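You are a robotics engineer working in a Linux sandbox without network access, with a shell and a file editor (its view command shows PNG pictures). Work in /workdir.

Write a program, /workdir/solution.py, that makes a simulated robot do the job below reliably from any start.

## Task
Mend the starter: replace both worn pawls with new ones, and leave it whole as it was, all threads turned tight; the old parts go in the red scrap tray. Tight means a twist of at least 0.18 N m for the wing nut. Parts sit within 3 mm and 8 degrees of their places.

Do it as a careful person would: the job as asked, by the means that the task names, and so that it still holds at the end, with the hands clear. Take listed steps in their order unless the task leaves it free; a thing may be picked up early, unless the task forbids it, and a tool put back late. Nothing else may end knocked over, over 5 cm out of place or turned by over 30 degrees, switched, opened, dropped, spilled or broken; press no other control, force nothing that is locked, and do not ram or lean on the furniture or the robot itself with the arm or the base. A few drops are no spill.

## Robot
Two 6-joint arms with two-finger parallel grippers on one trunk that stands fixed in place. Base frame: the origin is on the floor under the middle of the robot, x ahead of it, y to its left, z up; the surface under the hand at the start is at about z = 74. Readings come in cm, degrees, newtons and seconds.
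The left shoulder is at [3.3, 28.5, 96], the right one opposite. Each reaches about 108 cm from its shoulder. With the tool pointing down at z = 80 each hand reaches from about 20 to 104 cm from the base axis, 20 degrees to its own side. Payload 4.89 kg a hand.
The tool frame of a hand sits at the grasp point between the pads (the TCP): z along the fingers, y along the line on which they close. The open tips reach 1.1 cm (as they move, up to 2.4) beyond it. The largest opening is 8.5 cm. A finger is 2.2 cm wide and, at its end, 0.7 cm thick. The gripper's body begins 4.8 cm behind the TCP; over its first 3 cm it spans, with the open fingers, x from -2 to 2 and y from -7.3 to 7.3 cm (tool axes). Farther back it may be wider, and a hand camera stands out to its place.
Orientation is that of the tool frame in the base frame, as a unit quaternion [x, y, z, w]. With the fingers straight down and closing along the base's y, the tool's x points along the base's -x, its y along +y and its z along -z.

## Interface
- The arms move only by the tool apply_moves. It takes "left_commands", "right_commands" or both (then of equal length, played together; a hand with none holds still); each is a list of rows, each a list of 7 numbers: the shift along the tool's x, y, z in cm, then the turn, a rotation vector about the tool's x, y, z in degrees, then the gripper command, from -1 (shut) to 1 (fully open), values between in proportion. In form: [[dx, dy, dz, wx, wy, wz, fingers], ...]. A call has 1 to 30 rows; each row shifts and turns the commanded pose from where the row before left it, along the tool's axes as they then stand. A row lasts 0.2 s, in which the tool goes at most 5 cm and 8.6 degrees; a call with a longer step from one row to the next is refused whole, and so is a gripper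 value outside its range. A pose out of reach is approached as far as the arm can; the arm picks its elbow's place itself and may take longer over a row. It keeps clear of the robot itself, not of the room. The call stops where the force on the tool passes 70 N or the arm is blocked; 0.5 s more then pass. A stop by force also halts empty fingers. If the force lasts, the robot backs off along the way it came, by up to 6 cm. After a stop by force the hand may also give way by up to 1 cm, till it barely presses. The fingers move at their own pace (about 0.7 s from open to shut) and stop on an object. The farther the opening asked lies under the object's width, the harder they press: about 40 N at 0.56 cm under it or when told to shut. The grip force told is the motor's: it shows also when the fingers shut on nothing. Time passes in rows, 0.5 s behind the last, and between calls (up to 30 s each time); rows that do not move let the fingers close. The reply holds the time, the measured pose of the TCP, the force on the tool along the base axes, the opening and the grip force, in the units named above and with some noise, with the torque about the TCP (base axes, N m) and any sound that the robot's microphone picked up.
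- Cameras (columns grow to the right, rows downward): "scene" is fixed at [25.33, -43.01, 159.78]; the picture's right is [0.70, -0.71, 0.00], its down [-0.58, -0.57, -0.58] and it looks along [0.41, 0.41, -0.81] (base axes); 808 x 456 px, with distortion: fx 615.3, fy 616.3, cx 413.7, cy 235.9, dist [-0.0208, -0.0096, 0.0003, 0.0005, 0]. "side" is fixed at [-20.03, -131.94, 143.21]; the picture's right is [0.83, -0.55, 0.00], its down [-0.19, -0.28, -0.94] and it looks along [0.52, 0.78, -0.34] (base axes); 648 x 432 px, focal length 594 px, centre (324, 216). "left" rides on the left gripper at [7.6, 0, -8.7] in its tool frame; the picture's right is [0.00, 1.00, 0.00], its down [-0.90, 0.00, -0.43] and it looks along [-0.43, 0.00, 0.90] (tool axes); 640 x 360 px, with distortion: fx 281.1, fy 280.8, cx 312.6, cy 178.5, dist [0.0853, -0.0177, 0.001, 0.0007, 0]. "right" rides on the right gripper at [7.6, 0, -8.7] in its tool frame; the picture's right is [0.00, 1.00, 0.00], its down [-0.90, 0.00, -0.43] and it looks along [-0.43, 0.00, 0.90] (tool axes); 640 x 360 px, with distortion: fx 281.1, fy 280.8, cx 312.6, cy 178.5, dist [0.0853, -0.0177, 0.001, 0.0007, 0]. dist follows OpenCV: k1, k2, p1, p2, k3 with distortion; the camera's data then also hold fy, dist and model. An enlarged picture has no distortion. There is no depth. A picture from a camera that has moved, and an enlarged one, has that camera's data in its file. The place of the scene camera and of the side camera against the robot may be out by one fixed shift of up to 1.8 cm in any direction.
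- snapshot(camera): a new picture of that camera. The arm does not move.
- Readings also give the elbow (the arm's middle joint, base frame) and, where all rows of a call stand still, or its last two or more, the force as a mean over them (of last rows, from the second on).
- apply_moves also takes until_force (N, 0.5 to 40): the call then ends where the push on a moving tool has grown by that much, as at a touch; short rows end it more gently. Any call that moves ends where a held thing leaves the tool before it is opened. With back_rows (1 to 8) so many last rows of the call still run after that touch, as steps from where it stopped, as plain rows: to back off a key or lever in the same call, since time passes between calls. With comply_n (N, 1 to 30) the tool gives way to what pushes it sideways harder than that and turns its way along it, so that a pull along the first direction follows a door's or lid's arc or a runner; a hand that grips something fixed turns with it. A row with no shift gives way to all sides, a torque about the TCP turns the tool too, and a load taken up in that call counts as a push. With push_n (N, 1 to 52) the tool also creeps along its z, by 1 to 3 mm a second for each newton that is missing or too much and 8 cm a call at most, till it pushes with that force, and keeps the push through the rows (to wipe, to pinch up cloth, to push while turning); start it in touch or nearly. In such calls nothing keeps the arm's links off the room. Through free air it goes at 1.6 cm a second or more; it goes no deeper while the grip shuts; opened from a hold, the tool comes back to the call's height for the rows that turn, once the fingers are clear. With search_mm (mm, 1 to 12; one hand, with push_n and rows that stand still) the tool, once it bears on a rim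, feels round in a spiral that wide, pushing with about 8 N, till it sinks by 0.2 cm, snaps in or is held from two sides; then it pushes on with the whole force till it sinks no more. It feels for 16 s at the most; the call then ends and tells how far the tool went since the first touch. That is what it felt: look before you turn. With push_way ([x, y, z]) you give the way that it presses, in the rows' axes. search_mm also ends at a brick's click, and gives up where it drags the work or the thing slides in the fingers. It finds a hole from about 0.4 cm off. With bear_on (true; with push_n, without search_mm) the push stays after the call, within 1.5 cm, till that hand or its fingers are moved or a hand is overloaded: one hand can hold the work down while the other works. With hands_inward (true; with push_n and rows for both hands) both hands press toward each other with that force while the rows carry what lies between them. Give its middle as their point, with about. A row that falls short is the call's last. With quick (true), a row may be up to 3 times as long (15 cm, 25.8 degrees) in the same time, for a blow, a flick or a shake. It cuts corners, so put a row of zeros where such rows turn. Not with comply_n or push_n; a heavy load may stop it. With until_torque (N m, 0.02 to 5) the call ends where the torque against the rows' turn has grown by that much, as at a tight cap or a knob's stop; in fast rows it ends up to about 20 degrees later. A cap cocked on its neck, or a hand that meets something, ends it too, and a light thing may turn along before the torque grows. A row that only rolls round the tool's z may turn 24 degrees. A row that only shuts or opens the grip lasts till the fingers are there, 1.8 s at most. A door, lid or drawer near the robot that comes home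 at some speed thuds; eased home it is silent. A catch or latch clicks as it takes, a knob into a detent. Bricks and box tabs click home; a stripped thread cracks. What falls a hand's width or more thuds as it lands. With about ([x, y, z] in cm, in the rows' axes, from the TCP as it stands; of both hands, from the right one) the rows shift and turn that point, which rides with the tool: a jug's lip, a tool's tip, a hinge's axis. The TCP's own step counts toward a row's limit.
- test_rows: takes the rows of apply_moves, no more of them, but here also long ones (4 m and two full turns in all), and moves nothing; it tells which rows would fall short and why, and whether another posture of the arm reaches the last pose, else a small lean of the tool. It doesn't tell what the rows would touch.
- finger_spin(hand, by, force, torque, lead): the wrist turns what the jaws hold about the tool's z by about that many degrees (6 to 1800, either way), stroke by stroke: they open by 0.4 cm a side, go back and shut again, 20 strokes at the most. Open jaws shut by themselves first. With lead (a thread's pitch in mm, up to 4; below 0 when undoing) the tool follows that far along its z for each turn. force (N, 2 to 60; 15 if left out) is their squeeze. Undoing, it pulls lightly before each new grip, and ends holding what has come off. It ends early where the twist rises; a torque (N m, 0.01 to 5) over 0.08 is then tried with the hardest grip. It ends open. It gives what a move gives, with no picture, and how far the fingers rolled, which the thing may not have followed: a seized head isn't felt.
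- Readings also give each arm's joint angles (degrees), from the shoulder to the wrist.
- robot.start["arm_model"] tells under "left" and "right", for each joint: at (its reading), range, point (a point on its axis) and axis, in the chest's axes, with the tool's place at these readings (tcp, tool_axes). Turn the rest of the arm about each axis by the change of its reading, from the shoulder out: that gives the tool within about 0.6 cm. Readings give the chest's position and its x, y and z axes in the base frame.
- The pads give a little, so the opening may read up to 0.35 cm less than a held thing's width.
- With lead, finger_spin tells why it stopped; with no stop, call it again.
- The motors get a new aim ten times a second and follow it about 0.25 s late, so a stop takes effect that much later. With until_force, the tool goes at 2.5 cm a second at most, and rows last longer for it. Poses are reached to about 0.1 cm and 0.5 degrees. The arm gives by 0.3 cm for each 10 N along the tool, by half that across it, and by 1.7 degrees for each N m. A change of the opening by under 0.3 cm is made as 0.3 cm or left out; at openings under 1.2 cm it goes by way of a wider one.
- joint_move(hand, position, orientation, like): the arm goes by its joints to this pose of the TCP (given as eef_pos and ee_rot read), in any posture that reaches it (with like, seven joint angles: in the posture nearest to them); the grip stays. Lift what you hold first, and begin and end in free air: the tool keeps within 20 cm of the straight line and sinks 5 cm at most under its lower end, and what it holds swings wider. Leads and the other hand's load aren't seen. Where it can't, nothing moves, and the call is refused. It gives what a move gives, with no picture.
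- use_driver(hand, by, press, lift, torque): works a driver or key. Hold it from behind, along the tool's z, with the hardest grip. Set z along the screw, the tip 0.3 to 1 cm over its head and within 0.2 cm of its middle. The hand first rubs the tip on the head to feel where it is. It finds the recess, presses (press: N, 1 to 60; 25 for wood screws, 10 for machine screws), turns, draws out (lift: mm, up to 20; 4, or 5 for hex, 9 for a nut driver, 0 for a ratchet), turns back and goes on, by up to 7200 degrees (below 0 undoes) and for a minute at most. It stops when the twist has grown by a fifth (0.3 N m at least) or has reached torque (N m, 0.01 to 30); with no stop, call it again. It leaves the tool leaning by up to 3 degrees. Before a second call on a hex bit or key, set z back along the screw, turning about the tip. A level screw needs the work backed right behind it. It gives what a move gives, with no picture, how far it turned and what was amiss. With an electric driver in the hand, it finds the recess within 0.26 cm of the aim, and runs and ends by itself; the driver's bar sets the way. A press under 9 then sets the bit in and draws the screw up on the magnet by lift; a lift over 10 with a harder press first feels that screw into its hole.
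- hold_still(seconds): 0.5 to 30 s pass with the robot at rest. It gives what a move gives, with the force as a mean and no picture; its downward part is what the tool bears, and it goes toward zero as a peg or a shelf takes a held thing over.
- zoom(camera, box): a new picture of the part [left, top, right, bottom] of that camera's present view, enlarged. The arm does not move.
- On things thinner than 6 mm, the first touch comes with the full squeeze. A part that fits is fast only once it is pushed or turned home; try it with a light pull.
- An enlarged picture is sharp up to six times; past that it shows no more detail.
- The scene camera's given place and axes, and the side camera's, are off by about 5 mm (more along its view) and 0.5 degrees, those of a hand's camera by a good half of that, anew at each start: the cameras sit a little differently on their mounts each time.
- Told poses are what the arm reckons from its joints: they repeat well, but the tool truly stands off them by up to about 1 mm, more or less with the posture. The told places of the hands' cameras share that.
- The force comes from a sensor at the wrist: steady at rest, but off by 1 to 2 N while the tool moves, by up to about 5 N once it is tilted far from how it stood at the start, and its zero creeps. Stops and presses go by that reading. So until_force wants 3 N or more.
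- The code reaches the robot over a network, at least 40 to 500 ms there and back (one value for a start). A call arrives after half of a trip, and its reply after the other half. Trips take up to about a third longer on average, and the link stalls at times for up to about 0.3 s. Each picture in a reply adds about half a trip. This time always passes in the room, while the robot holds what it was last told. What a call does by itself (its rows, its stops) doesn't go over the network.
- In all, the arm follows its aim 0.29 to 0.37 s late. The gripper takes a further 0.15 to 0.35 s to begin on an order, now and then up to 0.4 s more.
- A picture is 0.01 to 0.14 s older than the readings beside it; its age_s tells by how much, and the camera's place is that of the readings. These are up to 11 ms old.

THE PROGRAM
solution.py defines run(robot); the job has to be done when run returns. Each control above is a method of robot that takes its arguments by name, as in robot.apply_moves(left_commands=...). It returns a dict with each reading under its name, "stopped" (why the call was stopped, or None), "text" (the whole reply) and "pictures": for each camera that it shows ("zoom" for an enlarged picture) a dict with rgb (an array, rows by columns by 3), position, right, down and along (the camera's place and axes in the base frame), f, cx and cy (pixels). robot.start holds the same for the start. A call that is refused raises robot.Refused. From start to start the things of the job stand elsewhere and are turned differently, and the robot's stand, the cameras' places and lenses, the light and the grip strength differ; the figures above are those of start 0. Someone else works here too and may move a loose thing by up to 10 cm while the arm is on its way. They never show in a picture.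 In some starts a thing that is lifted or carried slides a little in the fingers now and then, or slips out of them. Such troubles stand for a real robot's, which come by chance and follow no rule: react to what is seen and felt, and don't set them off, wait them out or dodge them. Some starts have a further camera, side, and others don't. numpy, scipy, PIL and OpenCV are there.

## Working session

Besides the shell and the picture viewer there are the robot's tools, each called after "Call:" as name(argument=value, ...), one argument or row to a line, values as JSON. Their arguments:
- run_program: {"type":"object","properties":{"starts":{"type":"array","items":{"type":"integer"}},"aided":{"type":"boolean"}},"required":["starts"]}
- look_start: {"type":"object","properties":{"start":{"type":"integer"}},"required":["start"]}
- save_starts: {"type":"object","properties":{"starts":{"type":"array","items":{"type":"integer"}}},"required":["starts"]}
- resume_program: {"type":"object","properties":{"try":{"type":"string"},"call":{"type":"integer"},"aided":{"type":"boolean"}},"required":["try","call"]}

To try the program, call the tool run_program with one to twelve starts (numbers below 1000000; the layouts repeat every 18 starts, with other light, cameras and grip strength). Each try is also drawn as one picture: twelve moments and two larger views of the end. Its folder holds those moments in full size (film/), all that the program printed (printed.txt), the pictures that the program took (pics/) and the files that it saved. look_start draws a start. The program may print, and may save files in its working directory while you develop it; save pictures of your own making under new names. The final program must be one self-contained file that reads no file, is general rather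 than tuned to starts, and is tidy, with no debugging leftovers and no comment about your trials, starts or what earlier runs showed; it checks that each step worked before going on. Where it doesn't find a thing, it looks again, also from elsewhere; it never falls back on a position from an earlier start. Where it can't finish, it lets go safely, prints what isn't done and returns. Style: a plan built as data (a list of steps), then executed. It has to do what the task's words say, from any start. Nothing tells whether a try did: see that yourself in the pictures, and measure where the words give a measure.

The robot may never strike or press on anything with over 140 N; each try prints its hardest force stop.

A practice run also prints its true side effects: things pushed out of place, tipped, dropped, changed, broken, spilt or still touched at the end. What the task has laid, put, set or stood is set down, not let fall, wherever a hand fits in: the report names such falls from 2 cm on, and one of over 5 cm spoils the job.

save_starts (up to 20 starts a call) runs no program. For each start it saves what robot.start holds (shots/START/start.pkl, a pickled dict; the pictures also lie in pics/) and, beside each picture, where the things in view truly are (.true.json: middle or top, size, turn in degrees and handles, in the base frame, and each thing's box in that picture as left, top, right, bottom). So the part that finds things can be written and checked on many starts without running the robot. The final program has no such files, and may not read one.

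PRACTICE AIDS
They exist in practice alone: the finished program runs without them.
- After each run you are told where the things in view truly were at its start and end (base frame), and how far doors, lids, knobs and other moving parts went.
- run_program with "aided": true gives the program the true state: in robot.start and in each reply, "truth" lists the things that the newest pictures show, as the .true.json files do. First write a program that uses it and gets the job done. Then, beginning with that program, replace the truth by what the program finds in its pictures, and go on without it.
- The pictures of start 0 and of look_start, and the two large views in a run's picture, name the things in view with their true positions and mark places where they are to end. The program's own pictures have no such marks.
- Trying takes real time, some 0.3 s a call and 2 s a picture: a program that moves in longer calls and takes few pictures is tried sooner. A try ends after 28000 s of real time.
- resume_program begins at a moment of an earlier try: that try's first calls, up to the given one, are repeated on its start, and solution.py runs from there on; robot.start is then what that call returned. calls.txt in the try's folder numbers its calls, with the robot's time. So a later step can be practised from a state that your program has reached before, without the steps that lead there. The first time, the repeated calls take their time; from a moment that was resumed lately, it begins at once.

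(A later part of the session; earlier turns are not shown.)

```bash
cd /workdir; cat src/d_arm.py src/e_bench.py
```

```text
# ---------------------------------------------------------------- one arm

class Trouble(Exception):
    """Something went wrong that another go may mend."""


class Stuck(Exception):
    """The job can't be finished."""


def tool_pose(p, yaw, lean=0.0):
    """The tool pointing down. At yaw 0 its camera is on the robot's side; a positive lean raises the camera."""
    return frame(p, yaw, 180 + lean)


def upright_lean(held):
    """The lean of the tool that stands a part, given in the tool's frame, upright."""
    return np.degrees(np.arctan2(held[0, 2], -held[2, 2]))


class Arm:
    HAND, WRIST, OFFSET, STRETCH, ROLL = 24.2, 10.0, 13.3, 81.0, 170

    def __init__(self, robot, side):
        self.robot, self.side, self.inward = robot, side, 1 if side == 'right' else -1
        self.shoulder = np.add(robot.start['chest position'], robot.start['arm_model'][side]['point'][0])
        self.standby = tool_pose(self.shoulder + (39, 0, 7), 0)
        self.bias = np.zeros(3)
        self.note(robot.start)
        self.pose, self.opening = self.measured, 8.5
        self.lens = robot.start['pictures'][side]
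        camera = frame()
        camera[:3] = np.transpose([self.lens[k] for k in ('right', 'down', 'along', 'position')])
        camera[:3, :3] = Rotation.from_matrix(camera[:3, :3]).as_matrix()
        self.mount = inv(self.measured) @ camera

    def note(self, reply):
        self.measured = frame(reply[self.side + '_eef_pos'] - self.bias)
        self.measured[:3, :3] = Rotation.from_quat(reply[self.side + '_ee_rot']).as_matrix()
        self.width, self.twist = reply[self.side + '_width'], reply[self.side + '_moment'][2]

    def correct(self, error):
        """Take an error out of all that this arm tells of places."""
        self.bias, self.pose, self.measured = self.bias + error, shifted(self.pose, -error), shifted(self.measured, -error)

    def holds(self):
        return self.opening == 0 and self.width > 0.6

    # What the arm can reach

    def heading(self, point):
        d = np.subtract(point[:2], self.shoulder[:2])
        return bearing(d) - self.inward * np.degrees(np.arcsin(min(self.OFFSET / norm(d), 1)))

    def angles(self, T):
        """Yaw and lean of a tool pose, the yaw wound as the wrist has to turn."""
        heading = self.heading(T[:3, 3])
        yaw = heading + wrap(bearing(T[:3, 1]) - 90 - heading)
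        z = (frame(yaw=-yaw) @ T)[:3, 2]
        return yaw, np.degrees(np.arctan2(-z[0], -z[2]))

    def wrist(self, T):
        """The middles of the wrist's three joints, and the hand's roll."""
        last = T[:3, 3] - self.HAND * T[:3, 2]
        heading = np.radians(self.heading(last))
        across = np.array([-np.sin(heading), np.cos(heading), 0])
        ahead = np.cross(T[:3, 2], across)
        ahead /= norm(ahead)
        middle = last - self.WRIST * ahead
        return np.array([middle - self.inward * self.OFFSET * across, middle, last]), bearing(-ahead @ T[:3, :2])

    def reaches(self, T):
        joints, roll = self.wrist(T)
        askew = abs((joints[1] - joints[0]) @ T[:3, 2]) / self.OFFSET
        return 28 < norm(joints[0] - self.shoulder) < self.STRETCH and abs(roll) < self.ROLL and askew < 0.93

    def within_reach(self, T):
        """The pose, drawn back toward the shoulder as far as the arm needs."""
        back = (self.shoulder - T[:3, 3]) * (1, 1, 0)
        poses = [shifted(T, back / norm(back) * d) for d in range(40)]
        return next((pose for pose in poses if self.reaches(pose)), T)

    def upright(self, point, roll=0.0):
        return tool_pose(point, self.heading(point) + roll)

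    def distance(self, point):
        return norm(np.subtract(point[:2], self.shoulder[:2]))

    def wrist_points(self, T):
        middles = np.r_[self.wrist(T)[0], place(T, [(0, 0, -16)])]
        return (middles[:, None] + np.c_[arc(6.5, step=45), np.full(8, -5.5)]).reshape(-1, 3)

    # Moving

    def play(self, rows, **options):
        """Run rows of six numbers at the present opening; tell whether a touch or a twist stopped them."""
        grip = float(np.clip(self.opening / 4.25 - 1, -1, 1))
        rows = [[*map(float, row), grip] for row in rows]
        for first in range(0, len(rows), 30):
            try:
                reply = self.robot.apply_moves(**{self.side + '_commands': rows[first:first + 30]}, **options)
            except self.robot.Refused as refusal:
                self.pose = self.measured
                raise Trouble(refusal)
            self.note(reply)
            if reply['stopped']:
                break
        stopped = reply['stopped']
        off = (self.measured - self.pose)[:3, 3]
        swing = np.degrees(Rotation.from_matrix((inv(self.pose) @ self.measured)[:3, :3]).magnitude())
        loose = stopped or 'push_n' in options
        self.pose = self.measured if loose or norm(off) > 0.16 or swing > 0.8 else shifted(self.pose, 0.3 * off)
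        if stopped and 'left the tool' in stopped:
            raise Trouble('it slipped out of the fingers')
        if stopped and not options:
            raise Trouble(stopped)
        if not loose and (norm(off) > 1.2 or swing > 6):
            raise Trouble('the arm fell short')
        return bool(stopped)

    def follow(self, poses, **options):
        rows = []
        for pose in poses:
            step, self.pose = inv(self.pose) @ pose, pose
            rows.append([*step[:3, 3], *Rotation.from_matrix(step[:3, :3]).as_rotvec(degrees=True)])
        return self.play(rows, **options)

    def move(self, target, step=2.5, **options):
        """Go straight to a pose, `step` cm a row."""
        a, b = (np.r_[T[:3, 3], self.angles(T)] for T in (self.pose, target))
        count = int(max(norm((b - a)[:3]) / step, norm((b - a)[3:]) / 7.5)) + 1
        return self.follow([tool_pose(v[:3], *v[3:]) for v in np.linspace(a, b, count + 1)[1:]], **options)

    def go(self, way):
        """Rise to the first of these poses, and only then follow the others."""
        if way[0][2, 3] > self.pose[2, 3] + 0.1:
            self.move(way[0], 1.0)
        self.follow(way[1:])

    def rise(self, by, step=1.5, **options):
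        return self.move(shifted(self.pose, (0, 0, by)), step, **options)

    def roll(self, angle, step=23.0, **options):
        """Turn the hand about its own axis, anticlockwise as seen from above."""
        count = int(abs(angle) / step) + 1
        self.pose = self.pose @ frame(yaw=-angle)
        return self.play([[0, 0, 0, 0, 0, -angle / count]] * count, **options)

    def orbit(self, centre, angle, **options):
        """Turn the hand about the vertical through a point."""
        turns = np.linspace(0, angle, int(abs(angle) / 8) + 2)[1:]
        return self.follow([frame(centre, turn) @ shifted(self.pose, -centre) for turn in turns], **options)

    def rest(self, rows=1, **options):
        return self.play([[0] * 6] * rows, **options)

    def grip(self, opening):
        if abs(opening - self.opening) > 0.05:
            self.opening = opening
            self.rest(2)

    # Seeing

    def look(self, point=None, half=4.0, fingers=True):
        """A view of `half` cm above and below a point, or of all that the hand's camera sees."""
        camera, size = self.measured @ self.mount, np.array(self.lens['rgb'].shape[1::-1])
        middle, reach = size / 2, size / 2
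        if point is not None:
            p = place(inv(camera), point)
            depth = max(p[2], 5)
            reach = size / size[1] * np.clip(self.lens['f'] * half / depth, size[1] / 12, size[1] / 2)
            ray = np.clip(p[:2] / depth, -1.2, 1.2)
            ray = ray * (1 + self.lens.get('dist', [0])[0] * ray @ ray)
            middle = np.clip(ray * self.lens['f'] + (self.lens['cx'], self.lens['cy']), reach, size - reach)
        reply = self.robot.zoom(camera=self.side, box=np.r_[middle - reach, middle + reach].clip(0, None).tolist())
        blinds = [place(self.measured, grid((-x, x), (side * y0, side * y1), (z0, z1)))
                  for x, y0, y1, z0, z1 in finger_blocks(self.width) for side in (1, -1) if fingers]
        return View(reply['pictures']['zoom'], camera, blinds)

    def calibrate(self):
        """Find how the camera truly sits by looking at the open fingers; tell whether they were made out."""
        self.grip(8.5)
        views = [self.look(place(self.measured, (1, y, -0.7)), 2.2, fingers=False) for y in (4.5, -4.5)]
        score, T = match(views, FINGER_FACES, [self.measured @ frame((0, 0, z)) for z in span(0.8, 0.2)],
                         grid(span(0.9, 0.06), span(0.9, 0.06)), (0.5, 0.5, 0.5, 0.3, 0.3, 0.3), 0.12, each=9)[0]
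        if score > 0.82:
            self.mount = inv(T) @ self.measured @ self.mount
        return score > 0.82


# ---------------------------------------------------------------- the bench as a map

class Ground:
    """The height of what stands on the table, on a fine grid."""
    CORNER, CELL, CELLS = np.array([20.0, -70.0]), 0.1, (1100, 1400)

    def __init__(self, things, base=None):
        self.heights = np.full(self.CELLS, TABLE, np.float32) if base is None else base.copy()
        self.spread = {}
        solids = [place(T, prism.corners()) for shape, T in things for prism in shape.prisms]
        for corners in sorted(solids, key=lambda corners: corners[:, 2].max()):
            outline = cv2.convexHull(np.transpose(self.index(corners)[::-1]).astype(np.int32))
            cv2.fillConvexPoly(self.heights, outline, float(corners[:, 2].max()))

    @classmethod
    def index(cls, points):
        cells = ((np.asarray(points)[..., :2] - cls.CORNER) / cls.CELL).round().astype(int)
        return tuple(np.moveaxis(cells.clip(0, np.subtract(cls.CELLS, 1)), -1, 0))

    def height(self, points, margin=0.0):
        """The greatest height within the margin of each point."""
        if margin not in self.spread:
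            disc = cv2.getStructuringElement(cv2.MORPH_ELLIPSE, (2 * round(margin / self.CELL) + 1,) * 2)
            self.spread[margin] = cv2.dilate(self.heights, disc)
        return self.spread[margin][self.index(points)]

    def clearance(self, points, margin):
        return (points[..., 2] - self.height(points, margin)).min(-1)

    def levels(self, point, reach):
        """Heights on which a part near this point could rest, each with the shifts that lead there."""
        shifts = grid(span(reach, 0.2), span(reach, 0.2))
        under, near = self.height(point + shifts), self.height(point + shifts, 1.0)
        values, counts = np.unique(under.round(1), return_counts=True)
        return [(level, shifts[(under < level + 0.6) & (near > level - 0.1)])
                for level in values[(counts > 25) & (values < TABLE + 7)]]


def chart(views, things, around):
    """Where the views show bare table, and heights that stand in for the large unknown things."""
    step = 5
    cells = Ground.CORNER + Ground.CELL * step * (np.stack(np.indices(np.divide(Ground.CELLS, step).astype(int)), -1) + 0.5)
    points = np.dstack([cells, np.full(cells.shape[:2], TABLE)])
    bare, covered = np.zeros((2, *cells.shape[:2]), np.uint8)
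    for view in views:
        table, index = view.bare_table(around), view.index(view.project(points))
        if table.any():
            bare |= table[index]
            covered |= (view.open & ~view.silhouettes(things))[index]
    disc = cv2.getStructuringElement(cv2.MORPH_ELLIPSE, (13, 13))
    large = cv2.morphologyEx(covered & ~bare, cv2.MORPH_OPEN, disc)
    inside = cv2.distanceTransform(large, cv2.DIST_L2, 3) * step * Ground.CELL
    free = cv2.morphologyEx(bare, cv2.MORPH_CLOSE, disc) & ~large
    return [cv2.resize(layer, Ground.CELLS[::-1], interpolation=cv2.INTER_NEAREST)
            for layer in (free, TABLE + np.minimum(2 * inside, 27))]


def route(arm, target, points, ground, floor, gap, margin, stride, vias=()):
    """The lowest way of tool poses to above the target that keeps the points (tool frame) clear.

    The first pose is straight above the present one; `stride` is the pace, 1 or 2.
    """
    start = arm.pose
    a, b = np.array(arm.angles(start)), np.array(arm.angles(target))
    ways = []
    for via, (begin, end) in product([[], *([v] for v in vias)], ((0, 1), (0, 0.5), (0.5, 1))):
        stops = np.array([start[:2, 3], *via, target[:2, 3]])
        run = np.r_[0, (norm(np.diff(stops, axis=0), axis=1) + 1e-6).cumsum()]
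        count = stride * (int(max(run[-1] / 1.2 / stride, norm(b - a) / 7.5 / (end - begin))) + 1)
        s = np.linspace(0, 1, count + 1)
        yaw, lean = (a + np.clip((s[:, None] - begin) / (end - begin), 0, 1) * (b - a)).T
        poses = np.tile(np.eye(4), (count + 1, 1, 1))
        poses[:, :3, :3] = Rotation.from_euler('ZY', np.c_[yaw, 180 + lean], degrees=True).as_matrix()
        poses[:, :2, 3] = np.transpose([np.interp(s * run[-1], run, c) for c in stops.T])
        swept = points @ poses[:, :3, :3].transpose(0, 2, 1) + poses[:, None, :3, 3]
        need = (np.maximum(ground.height(swept, margin), floor) - swept[..., 2]).max(1) + gap
        need = np.maximum(need, min(start[2, 3], target[2, 3]))
        apart = abs(np.arange(count + 1) - np.arange(count + 1)[:, None])
        poses[:, 2, 3] = np.max([(need - 1.2 * (apart - 1).clip(0)).max(1),
                                 start[2, 3] - 1.2 * apart[0], target[2, 3] - 1.2 * apart[-1]], 0)
        ways.append(((poses[:, 2, 3] - TABLE).sum(), poses[::stride]))
    ways = [poses for _, poses in sorted(ways, key=lambda way: way[0])]
    return next((poses for poses in ways if all(map(arm.reaches, poses[1:]))), ways[0])



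@dataclass(eq=False)
class Part:
    kind: Kind
    pose: np.ndarray = None

    @property
    def middle(self):
        return self.pose[:3, 3]


class Bench:
    """What is known of the things on the table."""
    SURE, LIKELY = 0.78, 0.55

    def __init__(self, kinds):
        self.parts = {name: Part(kind) for name, kind in kinds.items()}
        self.starter = self.reel = self.tray = self.free = self.tall = None

    @property
    def stud(self):
        return self.starter[:3, 3]

    def things(self, without=None, posts=True):
        things = [(STARTER, self.starter), (TRAY_WALLS, self.tray), (POSTS, self.reel if posts else None)]
        things += [(part.kind.shape, part.pose) for part in self.parts.values() if part is not without]
        return [(shape, T) for shape, T in things if T is not None]

    def ground(self, without=None):
        return Ground(self.things(without), self.tall)

    def surroundings(self):
        """Points of the table round the starter."""
        return np.concatenate([np.c_[arc(r, self.stud[:2], step=5), np.full(70, TABLE)] for r in (15, 18, 21)])

    def spots(self, part):
        """Points of the table with room for the part and a hand, the handiest first."""
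        level = self.free * (self.ground(part).heights == TABLE)
        room = cv2.distanceTransform(level, cv2.DIST_L2, 5) * Ground.CELL
        points = grid(np.arange(36, 100, 1.5), span(50, 1.5), (TABLE,))
        points = points[room[Ground.index(points)] > 5.5]
        return points[(norm(points - part.middle, axis=1) + norm(points - self.stud, axis=1)).argsort()]

    def avoid(self, point):
        cv2.circle(self.free, tuple(map(int, Ground.index(point)[::-1])), round(2 / Ground.CELL), 0, -1)

    def in_tray(self, part):
        return part.pose is not None and (abs(place(inv(self.tray), part.middle)) < (7.1, 5.1, 2.5)).all()

    def move_tray(self, T):
        """Note where the tray stands; what lies in it has moved with it."""
        for part in self.parts.values():
            if self.tray is not None and self.in_tray(part):
                part.pose = T @ inv(self.tray) @ part.pose
        self.tray = T

    def move_starter(self, T):
        """Note where the starter stands, still whole."""
        self.starter = self.reel = T
        for part in self.parts.values():
            if part.kind in STACK:
                part.pose = T @ STACK[part.kind]

    def on_stud(self, part):
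        off = part.middle - self.stud
        return norm(off[:2]) < 0.3 and off[2] > NUT_SEAT[2, 3] - 0.4 and tilt(part.pose) < 10

    def nut_on_stud(self, views, play):
        poses = [self.starter @ NUT_SEAT @ frame(yaw=yaw) for yaw in range(0, 180, 10)]
        shifts = grid(span(play, 0.15), span(play, 0.15), np.arange(0, 1.1, 0.1))
        return match(views, WING_NUT.shape, poses, shifts, (play, play, 0.5, 1, 1, 20))

    def fits(self, part, views, point):
        """Batches of fits of a part within 3 cm of a point, the likeliest ways to lie first."""
        kind = part.kind
        if kind is WING_NUT and norm((point - self.stud)[:2]) < 4:
            yield self.nut_on_stud(views, 0.6)
        levels = Ground(self.things(part, posts=False)).levels(point, 3)
        levels.sort(key=lambda item: abs(item[0] + 0.6 - point[2]))
        for (spread, doubt), (level, shifts) in product(((RESTING, 0), (LEANING, 0.1)), levels):
            poses = [shifted(T, point * (1, 1, 0)) for T in kind.rests(level)]
            yield [(score - doubt, T) for score, T in match(views, kind.shape, poses, shifts, spread)]

    def identify(self, part, views, point):
        """The best fit of a part near a point, as (score, pose); what is known to be another part is left out."""
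        others = [other.middle for other in self.parts.values() if other is not part and other.pose is not None]
        best = (0, None)
        for batch in self.fits(part, views, point):
            for score, T in batch:
                apart = all(norm(T[:3, 3] - other) > 0.8 for other in others)
                if score > best[0] and apart and part.kind.coloured(*views[-1].colour(part.kind.shape, T)):
                    best = (score, T)
            if best[0] > self.SURE:
                break
        return best

    def nooks(self, part, centre, reach):
        """Points on and beside the known things, where a part would not stand out from the table."""
        ground = Ground(self.things(part, posts=False))
        points = grid(span(reach, 5), span(reach, 5)) + centre * (1, 1, 0)
        points = points[ground.height(points, 3.0) > TABLE]
        points[:, 2] = ground.height(points) + 0.6
        return sorted(points, key=lambda point: norm((point - centre)[:2]))
```

```bash
cd /workdir; cat src/f_plan.py src/h_run.py src/z_dev.py
```

```text
# ---------------------------------------------------------------- ways to take a part and places to bring it

@dataclass
class Grasp:
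    """A part in the fingers: `held` is its pose in the tool's frame, `opening` lets it go."""
    part: Part
    arm: Arm
    pose: np.ndarray
    held: np.ndarray
    width: float
    exact: bool
    opening: float

    def points(self):
        return np.r_[hand_points(self.width), place(self.held, self.part.kind.shape.corners)]

    def tool_for(self, point, yaw, lean):
        """The tool's pose that has the part's middle at a point."""
        T = tool_pose((0, 0, 0), yaw, lean)
        return shifted(T, point - place(T, self.held[:3, 3]))

    def clear(self, T, ground, margin):
        """Whether the hand fits in at this pose, open and shut, and the arm can come down to it."""
        points = np.r_[place(T, np.r_[hand_points(self.width), hand_points(self.opening)]), self.arm.wrist_points(T)]
        reached = self.arm.reaches(T) and self.arm.reaches(shifted(T, (0, 0, 4)))
        return reached and ground.clearance(points, margin) > -0.01

    def landing(self, points, turns, ground):
        """The first tool pose that sets the part down on one of the points with room all round."""
        for point, (roll, lean) in product(points, turns):
            T = self.tool_for(point, self.arm.heading(point) + roll, lean)
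            T[2, 3] += point[2] - place(T, self.points())[:, 2].min()
            if self.clear(T, ground, 1.0) and ground.clearance(place(T, self.points()), 1.0) > -0.01:
                return T


class Place:
    """Where a part is to go. As such: anywhere on the table, out of the way."""
    upright, floor = True, TABLE + 0.6

    def __init__(self, bench, point=None):
        self.bench, self.point = bench, bench.stud if point is None else point

    def reached(self, part):
        return part.kind.bottom(part.pose) < TABLE + 0.2

    def serves(self, arm):
        return arm.reaches(arm.upright(self.point + (0, 0, 8)))

    def admits(self, grasp):
        return False

    def target(self, grasp, ground):
        """The tool's pose at which the part is let go here, if there is one."""


class Spot(Place):
    """A stop on the table on the way, where the part is set down with the tool at a given lean."""

    def __init__(self, bench, points, lean):
        super().__init__(bench)
        self.points, self.lean = points, lean

    def target(self, grasp, ground):
        near = (point for point in self.points if grasp.arm.distance(point) < 88)
        rolls = (90, -90, 60, -60, 120, -120) if self.lean > 30 else (30, -30, 90)
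        return grasp.landing(list(islice(near, 0, 120, 3)), [(roll, self.lean) for roll in rolls], ground)


class Tray(Place):
    upright, floor = False, TABLE + TRAY_RIM

    def __init__(self, bench):
        super().__init__(bench, bench.tray[:3, 3])

    def reached(self, part):
        return self.bench.in_tray(part)

    def points(self):
        inside = sorted(grid(span(4.5, 1.5), span(2.4, 1.2), (TRAY_FLOOR,)), key=norm)
        return place(self.bench.tray, inside)

    def serves(self, arm):
        return any(arm.reaches(tool_pose(p + (0, 0, 6), arm.heading(p), -24)) for p in self.points())

    def admits(self, grasp):
        return self.serves(grasp.arm)

    def target(self, grasp, ground):
        for turns in ([(0, 0), (45, 0), (-45, 0), (90, 0)], [(0, -12)], [(0, -24)], [(0, -36)]):
            T = grasp.landing(self.points(), turns, ground)
            if T is not None:
                return T


class Seat(Place):
    """A part's place on the starter, over a pin or the stud."""

    def __init__(self, bench, seat):
        self.pose = bench.reel @ seat
        super().__init__(bench, self.pose[:3, 3])

    def serves(self, arm):
        return arm.reaches(arm.upright(self.point + (0, 0, 4)))

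    def reached(self, part):
        if part.kind is WING_NUT:
            return self.bench.on_stud(part)
        off = inv(self.pose) @ part.pose
        askew = abs(bearing(off[:3, 0])) if part.kind.period else 0
        return norm(off[:3, 3]) < 0.3 and tilt(off) < 7 and askew < 5

    def admits(self, grasp):
        lean = upright_lean(grasp.held)
        level = tilt(tool_pose((0, 0, 0), 0, lean) @ grasp.held) < 6
        return grasp.exact and level and abs(lean) < 20 and self.serves(grasp.arm)

    def target(self, grasp, ground):
        lean, heading = upright_lean(grasp.held), grasp.arm.heading(self.point)
        own = bearing(self.pose[:3, 0]) - bearing((tool_pose((0, 0, 0), 0, lean) @ grasp.held)[:3, 0])
        yaws = {360: [own], 180: [heading + 120], 0: [heading + 30, heading - 60]}[grasp.part.kind.period]
        poses = [grasp.tool_for(self.point, yaw, lean) for yaw in yaws if self.admits(grasp)]
        return next((T for T in poses if grasp.clear(shifted(T, (0, 0, 0.1)), ground, 0.12)), None)


def pinches(part, arm):
    """The ways to close on a part from above, each with its cost, not yet minding what is in the way."""
    for hold, sign in product(part.kind.holds, (1, -1)):
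        axis, point = sign * part.pose[:3, :3] @ hold.axis, place(part.pose, hold.point)
        slant, yaw = abs(np.degrees(np.arcsin(np.clip(axis[2], -1, 1)))), bearing(axis) - 90
        own = wrap(-upright_lean(inv(tool_pose(point, yaw)) @ part.pose), 90)
        for lean, aside in product({0, -25, round(own) if 4 < abs(own) < 35 else 0}, (0, 0.5, -0.5, 0.9, -0.9)):
            T = tool_pose(point, yaw, lean) @ frame((aside, 0, hold.depth - finger_tips(hold.width)))
            if slant < 40 and arm.reaches(T):
                cost = slant + abs(lean) / 3 + 25 * abs(aside) + 10 * (not hold.exact)
                cost += abs(arm.wrist(T)[1]) / 60 + arm.distance(point) / 10
                exact = hold.exact and slant < 6 and abs(aside) < 0.6
                yield cost, Grasp(part, arm, T, inv(T) @ part.pose, hold.width, exact, hold.width + 1.1)


def fitted_in(grasp, ground, crowded):
    """The grasp with its opening, place and height eased so that the fingers fit in, if they can."""
    for spare, off in ((1.1, 0), (0.6, 0), (1.1, 0.3), (1.1, -0.3), (0.7, 0.15), (0.7, -0.15)):
        opening, T = grasp.width + spare, grasp.pose @ frame((0, off, 0))
        room = min(crowded.clearance(place(T, hand_points(opening)), 0.12),
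                   ground.clearance(place(T, hand_points(grasp.width)), 0.0))
        eased = replace(grasp, pose=shifted(T, (0, 0, max(0, 0.1 - room))), opening=opening)
        if room > -0.25 and eased.clear(eased.pose, ground, 0.0):
            held = inv(eased.pose @ frame((0, -off, 0))) @ grasp.part.pose
            return replace(eased, held=held)


def stops(grasp, righting):
    """The leans at which a held part could be set down on the way, each with its cost."""
    kind, upright = grasp.part.kind, round(upright_lean(grasp.held))
    for lean in {round(grasp.arm.angles(grasp.pose)[1]), 65, 80, upright if -30 < upright < 65 else 0}:
        T = tool_pose((0, 0, 0), 0, lean)
        turns, topple = kind.settles(T @ grasp.held)
        fall = kind.bottom(T @ grasp.held) - place(T, hand_points(grasp.width))[:, 2].min()
        if fall < 1.2:
            yield 100 * (1 + turns * righting) + topple / 2 + abs(lean) / 5 + 50 * max(fall, 0), lean


def choose(bench, part, goal, arm, helpers):
    """The arm's best grasp and where it leads: to the goal, or to a stop that one of the helpers reaches."""
    ground, crowded = bench.ground(part), bench.ground()
    spots = [point for point in bench.spots(part) if any(helper.distance(point) < 86 for helper in helpers)]
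    ways = []
    for cost, grasp in pinches(part, arm):
        ways += [(cost, grasp, goal)] if goal.admits(grasp) else []
        ways += [(cost + more, grasp, Spot(bench, spots, lean)) for more, lean in stops(grasp, goal.upright)]
    for _, grasp, leg in sorted(ways, key=lambda way: way[0]):
        grasp = fitted_in(grasp, ground, crowded)
        if grasp and leg.target(grasp, ground) is not None:
            return grasp, leg
    return None, None


# ---------------------------------------------------------------- the plan

PARTS = {'nut': WING_NUT, 'spring': SPRING, 'plate': CAM_PLATE,
         'worn 1': WORN_PAWL, 'worn 2': WORN_PAWL, 'new 1': NEW_PAWL, 'new 2': NEW_PAWL}

PLAN = [
    ('check the right camera', Job.calibrate, 'right'),
    ('check the left camera', Job.calibrate, 'left'),
    ('find the starter', Job.find_starter),
    ('find the scrap tray', Job.find_tray),
    ('find the new pawls', Job.survey, 'new 1', 'new 2'),
    ('find the stud', Job.find_stud),
    ('take off the wing nut', Job.bring, 'nut', Place),
    ('take off the spring', Job.bring, 'spring', Place),
    ('take off the cam plate', Job.bring, 'plate', Place),
    ('find the worn pawls', Job.find_seats, 'worn 1', 'worn 2'),
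    ('scrap the first worn pawl', Job.bring, 'worn 1', Tray),
    ('scrap the second worn pawl', Job.bring, 'worn 2', Tray),
    ('fit the first new pawl', Job.bring, 'new 1', Seat, PAWL_SEATS[0]),
    ('fit the second new pawl', Job.bring, 'new 2', Seat, PAWL_SEATS[1]),
    ('see that the first still sits', Job.bring, 'new 1', Seat, PAWL_SEATS[0]),
    ('put on the cam plate', Job.bring, 'plate', Seat, PLATE_SEAT),
    ('put on the spring', Job.bring, 'spring', Seat, SPRING_SEAT),
    ('screw the wing nut on tight', Job.fasten, 'nut'),
    ('draw the hands back', Job.withdraw),
]
GOES = 12


def attempt(job, aim, step, *arguments):
    """Go at one step until it is seen to be done; tell whether it is."""
    for _ in range(GOES):
        try:
            job.free_hand()
            if step(job, *arguments):
                return True
        except Trouble as trouble:
            print(f'{aim}: {trouble}')
        except Stuck as reason:
            print(f'{aim}: {reason}')
            break
    return False


def run(robot):
    job = Job(robot, PARTS)
    for k, step in enumerate(PLAN):
        if not attempt(job, *step):
            attempt(job, *PLAN[-1])
            print('Not done:', '; '.join(aim for aim, *_ in PLAN[k:-1]))
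            return
    print('Done: new pawls fitted, worn pawls in the tray, wing nut tight.')


# ---- dev tail
import pickle, time, traceback, copy
DEV = dict(log=None, robot=None, truth=[], t=0, n=0, job=None)
def L(*a):
    with np.printoptions(precision=2, suppress=True, linewidth=200):
        print(f"[{DEV['n']:3d} {DEV['t']:5.0f}]", *a, file=DEV['log'], flush=True)
def P(T):
    return 'None' if T is None else f'{T[:3, 3].round(2)} yaw {bearing(T[:3, 0]):.0f} tilt {tilt(T):.0f}'
TRUE = {id(WING_NUT): 'wing nut', id(SPRING): 'brake spring', id(CAM_PLATE): 'cam plate', id(NEW_PAWL): 'new pawl', id(WORN_PAWL): 'worn pawl'}
def truth(kind, p):
    c = [t for t in DEV['truth'] if t['name'] == TRUE[id(kind)] and 'centre' in t]
    if not c: return ''
    t = min(c, key=lambda t: norm(np.array(t['centre']) - p))
    return f"| true {t['centre']} yaw {t['yaw'] + 90 * ('pawl' in t['name'])} tilt {t.get('tilt')} err {(p - t['centre']).round(2)}"
class Rec:
    def __init__(s, robot):
        s.r, s.Refused, s.start, s.calls = robot, robot.Refused, robot.start, []
    def __getattr__(s, name):
        def call(**kw):
            try: rep = getattr(s.r, name)(**kw)
            except s.Refused as e:
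                s.calls.append((name, kw, str(e))); L('REFUSED', e); raise
            DEV['n'] += 1; DEV['t'] = rep.get('time_s', DEV['t'])
            if rep.get('pictures'): DEV['truth'] = rep.get('truth') or []
            keep = dict(rep); keep['pictures'] = {k: {a: b for a, b in v.items() if a != 'rgb'} for k, v in rep.get('pictures', {}).items()}
            s.calls.append((name, kw, keep))
            if name == 'apply_moves':
                side = 'left' if 'left_commands' in kw else 'right'; rows = kw[side + '_commands']
                opts = {k: v for k, v in kw.items() if 'commands' not in k}
                extra = [l[:150] for l in rep['text'].split('\n') if l and not l.startswith(('left', 'right', 'chest', 'time'))]
                L('    .', side[0], len(rows), opts or '', rep[side + '_eef_pos'], 'q7', rep[side + '_joint angles'][-1], 'w', rep[side + '_width'], 'F', rep[side + '_contact_force'], 'Mz', rep[side + '_moment'][2], extra or '')
            return rep
        return call
def spy(owner, name, after=None, before=None):
    f = owner[name] if isinstance(owner, dict) else getattr(owner, name)
    def g(*a, **k):
        if before: before(*a, **k)
        r = f(*a, **k)
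        if after: after(r, *a, **k)
        return r
    owner.__setitem__(name, g) if isinstance(owner, dict) else setattr(owner, name, g)
G = globals()
spy(G, 'attempt', before=lambda job, aim, *a: (DEV.update(job=job), L('=====', aim)))
spy(Arm, 'calibrate', lambda r, arm: L('calibrated', arm.side, r, arm.mount[:3, 3]))
spy(Arm, 'correct', lambda r, arm, e: L('bias', arm.side, e))
spy(G, 'find_fixture', lambda r, *a: L('fixture', round(r[0], 2), P(r[1])))
spy(Bench, 'move_tray', lambda r, b, T: L('tray', P(T)))
spy(Bench, 'move_starter', lambda r, b, T: L('starter', P(T)))
spy(Bench, 'identify', lambda r, b, part, views, p: L('identify', TRUE[id(part.kind)], len(views), 'at', p.round(1), round(r[0], 2), P(r[1]), truth(part.kind, p if r[1] is None else r[1][:3, 3])))
spy(Bench, 'nut_on_stud', lambda r, b, views, play: L('  nut', round(r[0][0], 2), P(r[0][1]), truth(WING_NUT, r[0][1][:3, 3])))
spy(Job, 'hunt', before=lambda job, part, c, r: L('HUNT', TRUE[id(part.kind)], c))
spy(Job, 'find_seats', lambda r, job, *a: L('reel', r, P(job.bench.reel)))
spy(Job, 'check_grasp', lambda r, job: L('held', P(job.grasp.held), 'lean', round(upright_lean(job.grasp.held)), truth(job.grasp.part.kind, (job.arm.measured @ job.grasp.held)[:3, 3])), lambda job: L('held was', P(job.grasp.held)))
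spy(Job, 'lower', lambda r, job, T, f: L('lowered', round(r, 2)))
spy(G, 'choose', lambda r, b, part, goal, arm, h: L('CHOOSE', arm.side, *([type(r[1]).__name__, getattr(r[1], 'lean', ''), 'w', r[0].width, round(r[0].opening, 2), 'tool', r[0].pose[:3, 3], np.array(arm.angles(r[0].pose)), 'held', r[0].held[:3, 3], r[0].exact] if r[0] else ['NONE'])))
spy(Trouble, '__init__', before=lambda s, *a: L('TROUBLE', *a))
spy(Stuck, '__init__', before=lambda s, *a: L('STUCK', *a))
_run = run
def run(robot):
    DEV['log'] = DEV['log'] or open('log.txt', 'w'); rec = DEV['robot'] = Rec(robot); t0 = time.process_time()
    try: _run(rec)
    except Exception:
        L(traceback.format_exc()); print(traceback.format_exc()[-900:])
    finally:
        if not DEV.get('replay'):
            start = dict(robot.start); pickle.dump((start, rec.calls), open('calls.pkl', 'wb'))
        print('calls', DEV['n'], 'time', DEV['t'], 'cpu', round(time.process_time() - t0))
```

```bash
cd /workdir; cat src/g_job.py
```

```text
# ---------------------------------------------------------------- the work

class Job:
    """The steps of the plan. Each is one go at its aim and tells whether that aim is seen to be met."""
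    AHEAD, LOOKOUT_HEIGHT = np.array([70.0, 0, TABLE]), 104
    LOOKOUTS = (-4, 0), (-20, -14), (-2, -22), (-34, -16), (-20, 14), (-2, 22), (-34, 16)
    NUT_OPENING, TIGHT = 5.2, 0.23

    def __init__(self, robot, kinds):
        self.arms = [Arm(robot, side) for side in ('right', 'left')]
        self.arm, self.grasp, self.bench = self.arms[0], None, Bench(kinds)

    # Getting about

    def nearest(self, point):
        return min(self.arms, key=lambda arm: arm.distance(point))

    def travel(self, arm, target):
        """Bring an empty hand to a pose, or as near above it as is safe, the other hand out of the way."""
        for other in self.arms:
            if other is not arm and norm((other.pose - other.standby)[:3, 3]) > 1.5:
                self.glide(other, other.standby)
        self.arm = arm
        self.glide(arm, target)

    def glide(self, arm, target):
        arm.go(route(arm, target, hand_points(arm.opening), self.bench.ground(), TABLE + 2, 2.0, 2.5, 2))

    def carry(self, leg):
        """Bring the held part low over the bench to just above its place; return the pose that sets it there."""
        grasp, ground = self.grasp, self.bench.ground(self.grasp.part)
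        target = leg.target(grasp, ground)
        if target is None:
            raise Trouble('it cannot be brought there as it is held')
        round_stud = arc(7, self.bench.stud[:2], step=45)
        self.arm.go(route(self.arm, target, grasp.points(), ground, leg.floor, 0.8, 1.0, 1, round_stud))
        if not self.arm.holds():
            raise Trouble('it is no longer in the fingers')
        return target

    def lookouts(self, centre):
        """Look down on a point from all round; yield each wide view while the hand stands there."""
        for dx, dy in self.LOOKOUTS:
            point = (max(centre[0] + dx, 34), centre[1] + dy, self.LOOKOUT_HEIGHT)
            arm = self.nearest(point)
            self.travel(arm, arm.within_reach(tool_pose(point, 0)))
            yield arm.look()

    # Finding things

    def close_views(self, arm, point, half):
        now = arm.angles(arm.pose)[0] - arm.heading(arm.pose[:3, 3])
        views = []
        for roll in (40, -40) if now > 0 else (-40, 40):
            self.travel(arm, arm.within_reach(arm.upright(point + (0, 0, 6.5), roll)))
            views.append(arm.look(point, half))
        return views

    def sight(self, part, arm, point):
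        """Look closely from two sides for a part near a point; tell whether it is there."""
        for _ in range(3):
            score, pose = self.bench.identify(part, self.close_views(arm, point, part.kind.radius + 1.4), point)
            if score < Bench.LIKELY:
                return False
            part.pose, moved, point = pose, norm(pose[:3, 3] - point), pose[:3, 3]
            if moved < 1.2:
                break
        return True

    def leads(self, part, view, centre, reach):
        """Where the part seems to be, as seen from this lookout, the likeliest first."""
        bench, fits = self.bench, []
        for point in view.islands(bench.things(part), bench.surroundings())[:6] + bench.nooks(part, centre, reach):
            if view.open[view.index(view.project(point))] and not any(score > Bench.SURE for score, _ in fits):
                fits.append(bench.identify(part, [self.arm.look(point, part.kind.radius + 3)], point))
        return [T[:3, 3] for score, T in sorted(fits, key=lambda fit: -fit[0])[:2] if score > Bench.LIKELY]

    def hunt(self, part, centre, reaches):
        """Seek a part on the open table, and in the nooks within each of these distances of a point."""
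        for reach in reaches:
            for view in self.lookouts(centre):
                if any(self.sight(part, self.nearest(p), p) for p in self.leads(part, view, centre, reach)):
                    return
        raise Stuck('a part is nowhere to be seen')

    def find(self, shape, period, enough, centre):
        for view in self.lookouts(centre):
            score, T = find_fixture(view, shape, period, grid(range(45, 106, 10), range(-50, 51, 10)))
            if score > enough:
                return refine([self.arm.look(T[:3, 3], 12)], shape, T, (1, 1, 0.03, 0.1, 0.1, 3), 0.4)[1]
        raise Stuck('it is nowhere to be seen')

    def check_tray(self):
        """See from above the tray where it now stands, from higher up if it is not where it was."""
        arm, bench = self.arm, self.bench
        score, T = refine([arm.look()], TRAY, bench.tray, (1, 1, 0.03, 0.1, 0.1, 5), 0.6)
        if score < 0.6:
            arm.move(arm.within_reach(arm.upright(bench.tray[:3, 3] + (-5, 0, 26))), 1.5)
            score, T = find_fixture(arm.look(), TRAY, 180, grid(span(10, 5), span(10, 5)) + bench.tray[:3, 3])
        if score < 0.6:
            raise Trouble('the tray is not where it was')
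        bench.move_tray(T)

    def check_grasp(self):
        """See how the part now sits between the fingers."""
        grasp, tool = self.grasp, self.arm.measured
        kind, T = grasp.part.kind, tool @ grasp.held
        views = [self.arm.look(T[:3, 3], kind.radius + 1.4)]
        same = match(views, kind.shape, [T], np.zeros((1, 3)), (0.1, 0.1, 0.03, 1, 1, 4), 0.2)[0]
        poses = [turned(T, tool[:3, 1] * np.radians(angle)) for angle in span(40, 10)]
        slid = match(views, kind.shape, poses, grid((0,), (0,), span(1.2, 0.1)), (0.25, 0.25, 0.25, 8, 8, 8))[0]
        if slid[0] > same[0] + (0.35 if kind is SPRING else 0.08):
            grasp.held = inv(tool) @ slid[1]
        elif kind is not SPRING:
            grasp.held = inv(tool) @ same[1]

    # Handling parts

    def take(self, grasp):
        arm = grasp.arm
        self.travel(arm, grasp.pose)
        arm.grip(grasp.opening)
        arm.move(grasp.pose, 0.5, until_force=8)
        if arm.pose[2, 3] > grasp.pose[2, 3] + 0.3:
            raise Trouble('the fingers met something')
        arm.grip(0)
        if not arm.holds() or arm.rise(0.4, 0.2, until_force=15):
            arm.grip(grasp.opening)
            raise Trouble('the fingers did not get hold of it')
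        self.grasp = replace(grasp, exact=grasp.exact and abs(arm.width - grasp.width) < 0.35)

    def release(self):
        grasp, self.grasp = self.grasp, None
        grasp.part.pose = self.arm.measured @ grasp.held
        self.arm.grip(grasp.opening)

    def lower(self, target, force):
        """Come down gently until something is felt; return how far above the target that was."""
        self.arm.move(shifted(target, (0, 0, -0.6)), 0.15, until_force=force)
        return self.arm.measured[2, 3] - target[2, 3]

    def deliver(self, leg):
        target = self.carry(leg)
        if isinstance(leg, Seat):
            self.check_grasp()
            target = self.carry(leg)
            self.start_thread(target) if self.grasp.part.kind is WING_NUT else self.slip_on(target)
        else:
            if isinstance(leg, Tray):
                self.check_tray()
                target = self.carry(leg)
            if self.lower(target, 4) > 0.9:
                self.bench.avoid(target[:3, 3])
                raise Trouble('something lies where it was to go')
        self.release()

    def slip_on(self, target):
        """Lower a part over its pin or the stud, feeling for the hole if it catches."""
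        if self.lower(target, 8) > 0.45:
            self.arm.rest(5, push_n=8, search_mm=4)
            if self.lower(shifted(self.arm.pose, (0, 0, target[2, 3] - self.arm.pose[2, 3])), 8) > 0.45:
                raise Trouble('it does not go onto its seat')

    def set_down(self):
        lean = min(stops(self.grasp, False), default=(0, 0))[1]
        self.deliver(Spot(self.bench, self.bench.spots(self.grasp.part), lean))

    def free_hand(self):
        """Set down what the hand still holds, or note where it was lost."""
        arm, grasp = self.arm, self.grasp
        if grasp:
            arm.rest(2)
        if grasp and arm.holds():
            self.set_down()
        elif grasp:
            point = place(arm.measured, grasp.held[:3, 3])
            point[2] = Ground(self.bench.things(grasp.part, posts=False)).height(point) + 0.6
            grasp.part.pose, self.grasp = frame(point), None
            arm.rise(2.5)
            arm.grip(grasp.opening)
        elif arm.opening == 0:
            arm.grip(self.NUT_OPENING)

    # The wing nut

    def meet_nut(self, nut, way):
        """Bring the open fingers round the nut's hub with the wrist wound back; return the wrist's roll."""
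        arm, hub, heading = self.arm, WING_NUT.holds[0], self.arm.heading(nut.middle)
        roll = wrap(bearing(nut.pose[:3, 0]) - heading + 75 * way, 180) - 75 * way
        height = nut.middle[2] + hub.point[2] - hub.depth + finger_tips(hub.width)
        target = tool_pose((*self.bench.stud[:2], height), heading + roll)
        turn = heading + roll - arm.angles(arm.pose)[0]
        if abs(turn) > 2:
            arm.roll(turn)
        if norm((target - arm.measured)[:3, 3]) > 0.14 and arm.move(target, 0.5, until_force=10):
            raise Trouble('the fingers met something')
        return roll

    def grip_nut(self, nut, way):
        """Take a new grip on the nut where it is seen to be; return the turn that the wrist has room for."""
        self.arm.grip(self.NUT_OPENING)
        self.meet_nut(nut, way)
        score, T = self.bench.nut_on_stud([self.arm.look(nut.middle, 3)], 0.04)[0]
        if score > Bench.LIKELY:
            nut.pose = T
        roll = self.meet_nut(nut, way)
        self.arm.grip(0)
        if not self.arm.holds():
            raise Trouble('the nut is not on the stud')
        return min(180, 165 - roll) if way > 0 else -min(180, 115 + roll)

    def turn_nut(self, nut, angle, step, **options):
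        nut.pose = nut.pose @ frame((0, 0, THREAD_PITCH * angle / 360), angle)
        return self.arm.roll(angle, step, **options)

    def nut_height(self, nut):
        """How far the nut stands above where it is tight."""
        return nut.middle[2] - TABLE - NUT_SEAT[2, 3]

    def unscrew(self, nut):
        """Undo the nut stroke by stroke until it lifts off, and lay it on the table."""
        arm, hub = self.arm, WING_NUT.holds[0]
        for _ in range(24):
            self.turn_nut(nut, self.grip_nut(nut, 1), 20)
            held = inv(arm.pose) @ nut.pose
            if self.nut_height(nut) > 0.55 and not arm.rise(0.6, 0.1, until_force=4):
                self.grasp = Grasp(nut, arm, arm.pose, held, hub.width, True, hub.width + 1.1)
                return self.set_down()
        raise Trouble('the nut does not come off')

    def start_thread(self, target):
        """Set the nut on the stud and turn it under a light push until a pull no longer lifts it."""
        arm = self.arm
        if self.lower(shifted(target, (0, 0, 0.8)), 5) > 0.2:
            arm.rest(5, push_n=6, search_mm=3)
        blocked = arm.orbit(self.bench.stud, -230, push_n=4, until_torque=0.22)
        if not blocked and not arm.rise(0.4, 0.1, until_force=4):
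            raise Trouble('the thread did not take')
        self.grasp.opening = self.NUT_OPENING

    def screw_down(self, nut):
        """Turn the nut until it resists; tell whether that is down on its seat."""
        for _ in range(24):
            if self.turn_nut(nut, self.grip_nut(nut, -1), 8, until_torque=0.22):
                return self.nut_height(nut) < 0.2
        return False

    def nip_up(self):
        """Turn on by small steps until the twist that is felt at rest says tight."""
        for _ in range(24):
            self.arm.rest(3)
            if abs(self.arm.twist) > self.TIGHT:
                return True
            self.arm.roll(-2, 1)
        return False

    # Steps

    def calibrate(self, side):
        arm = next(arm for arm in self.arms if arm.side == side)
        for dx, dy in (0, 0), (-12, 0), (0, -10 * arm.inward), (12, 0):
            arm.move(shifted(arm.pose, (dx, dy, 0)))
            if arm.calibrate():
                break
        return True

    def find_starter(self):
        self.bench.move_starter(self.find(STARTER, 360, 0.55, self.AHEAD))
        return True

    def find_tray(self):
        self.bench.move_tray(self.find(TRAY, 180, 0.65, self.bench.stud))
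        return True

    def survey(self, *names):
        """Chart the table round the starter and find the parts that lie on it."""
        bench, views, parts = self.bench, [], [self.bench.parts[name] for name in names]
        for view in self.lookouts(bench.stud):
            views.append(view)
            for point in view.islands(bench.things(), bench.surroundings())[:6]:
                missing = [part for part in parts if part.pose is None]
                if missing:
                    score, T = bench.identify(missing[0], [self.arm.look(point, 5)], point)
                    missing[0].pose = T if score > 0.65 else None
        bench.free, bench.tall = chart(views, bench.things(), bench.surroundings())
        for part in parts:
            if part.pose is None:
                self.hunt(part, bench.stud, (15,))
        return True

    def find_stud(self):
        """Fix the stud's place by the nut on it, and make both arms agree on that place."""
        bench = self.bench
        arms = [arm for arm in self.arms if Seat(bench, NUT_SEAT).serves(arm)]
        for k, arm in enumerate(sorted(arms, key=lambda arm: -arm.distance(bench.stud))):
            score, T = bench.nut_on_stud(self.close_views(arm, bench.stud + NUT_SEAT[:3, 3], 3.5), 1.0)[0]
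            if score < Bench.LIKELY:
                return False
            off = (T[:3, 3] - bench.stud) * (1, 1, 0)
            arm.correct(off) if k else bench.move_starter(shifted(bench.starter, off))
        return bool(arms)

    def find_seats(self, *names):
        bench = self.bench
        views = self.close_views(self.nearest(bench.stud), bench.stud + (0, 0, REEL_TOP + 0.6), 5)
        poses = [bench.starter @ frame(yaw=yaw) for yaw in range(-90, 90, 3)]
        score, reel = match(views, PAWL_PAIR, poses, np.zeros((1, 3)), (0.03, 0.03, 0.03, 0.1, 0.1, 10))[0]
        bench.reel = frame(bench.stud, bearing(reel[:3, 0]))
        for name, seat in zip(names, PAWL_SEATS):
            bench.parts[name].pose = bench.reel @ seat
        return score > 0.5

    def bring(self, name, sort, *where):
        """Look at a part and, unless it is at its goal, move it there or a leg nearer."""
        bench, part, goal = self.bench, self.bench.parts[name], sort(self.bench, *where)
        helpers = [arm for arm in self.arms if goal.serves(arm)]

        def effort(arm):
            far = arm.distance(part.middle)
            direct = arm in helpers and far < 89
            return (max(far, arm.distance(goal.point)) if direct else 100 + far) - 4 * (arm is self.arm)

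        for arm in sorted(self.arms, key=effort):
            if not self.sight(part, arm, part.middle):
                self.hunt(part, part.middle, (5, 15))
            if goal.reached(part):
                return True
            if part.kind is WING_NUT and bench.on_stud(part):
                self.unscrew(part)
                return False
            grasp, leg = choose(bench, part, goal, arm, helpers)
            if grasp:
                self.take(grasp)
                self.deliver(leg)
                return False
        raise Trouble('the fingers find no room to take it')

    def fasten(self, name):
        """Get the nut onto the stud and turn it tight; take it off again if it binds on the way."""
        nut = self.bench.parts[name]
        if not self.bring(name, Seat, NUT_SEAT):
            return False
        if not self.screw_down(nut):
            self.unscrew(nut)
            return False
        tight = self.nip_up()
        self.arm.grip(self.NUT_OPENING)
        seen = self.sight(nut, self.arm, nut.middle)
        return tight and seen and self.bench.on_stud(nut) and self.nut_height(nut) < 0.2

    def withdraw(self):
        for arm in self.arms:
            self.travel(arm, arm.standby)
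        return True
```

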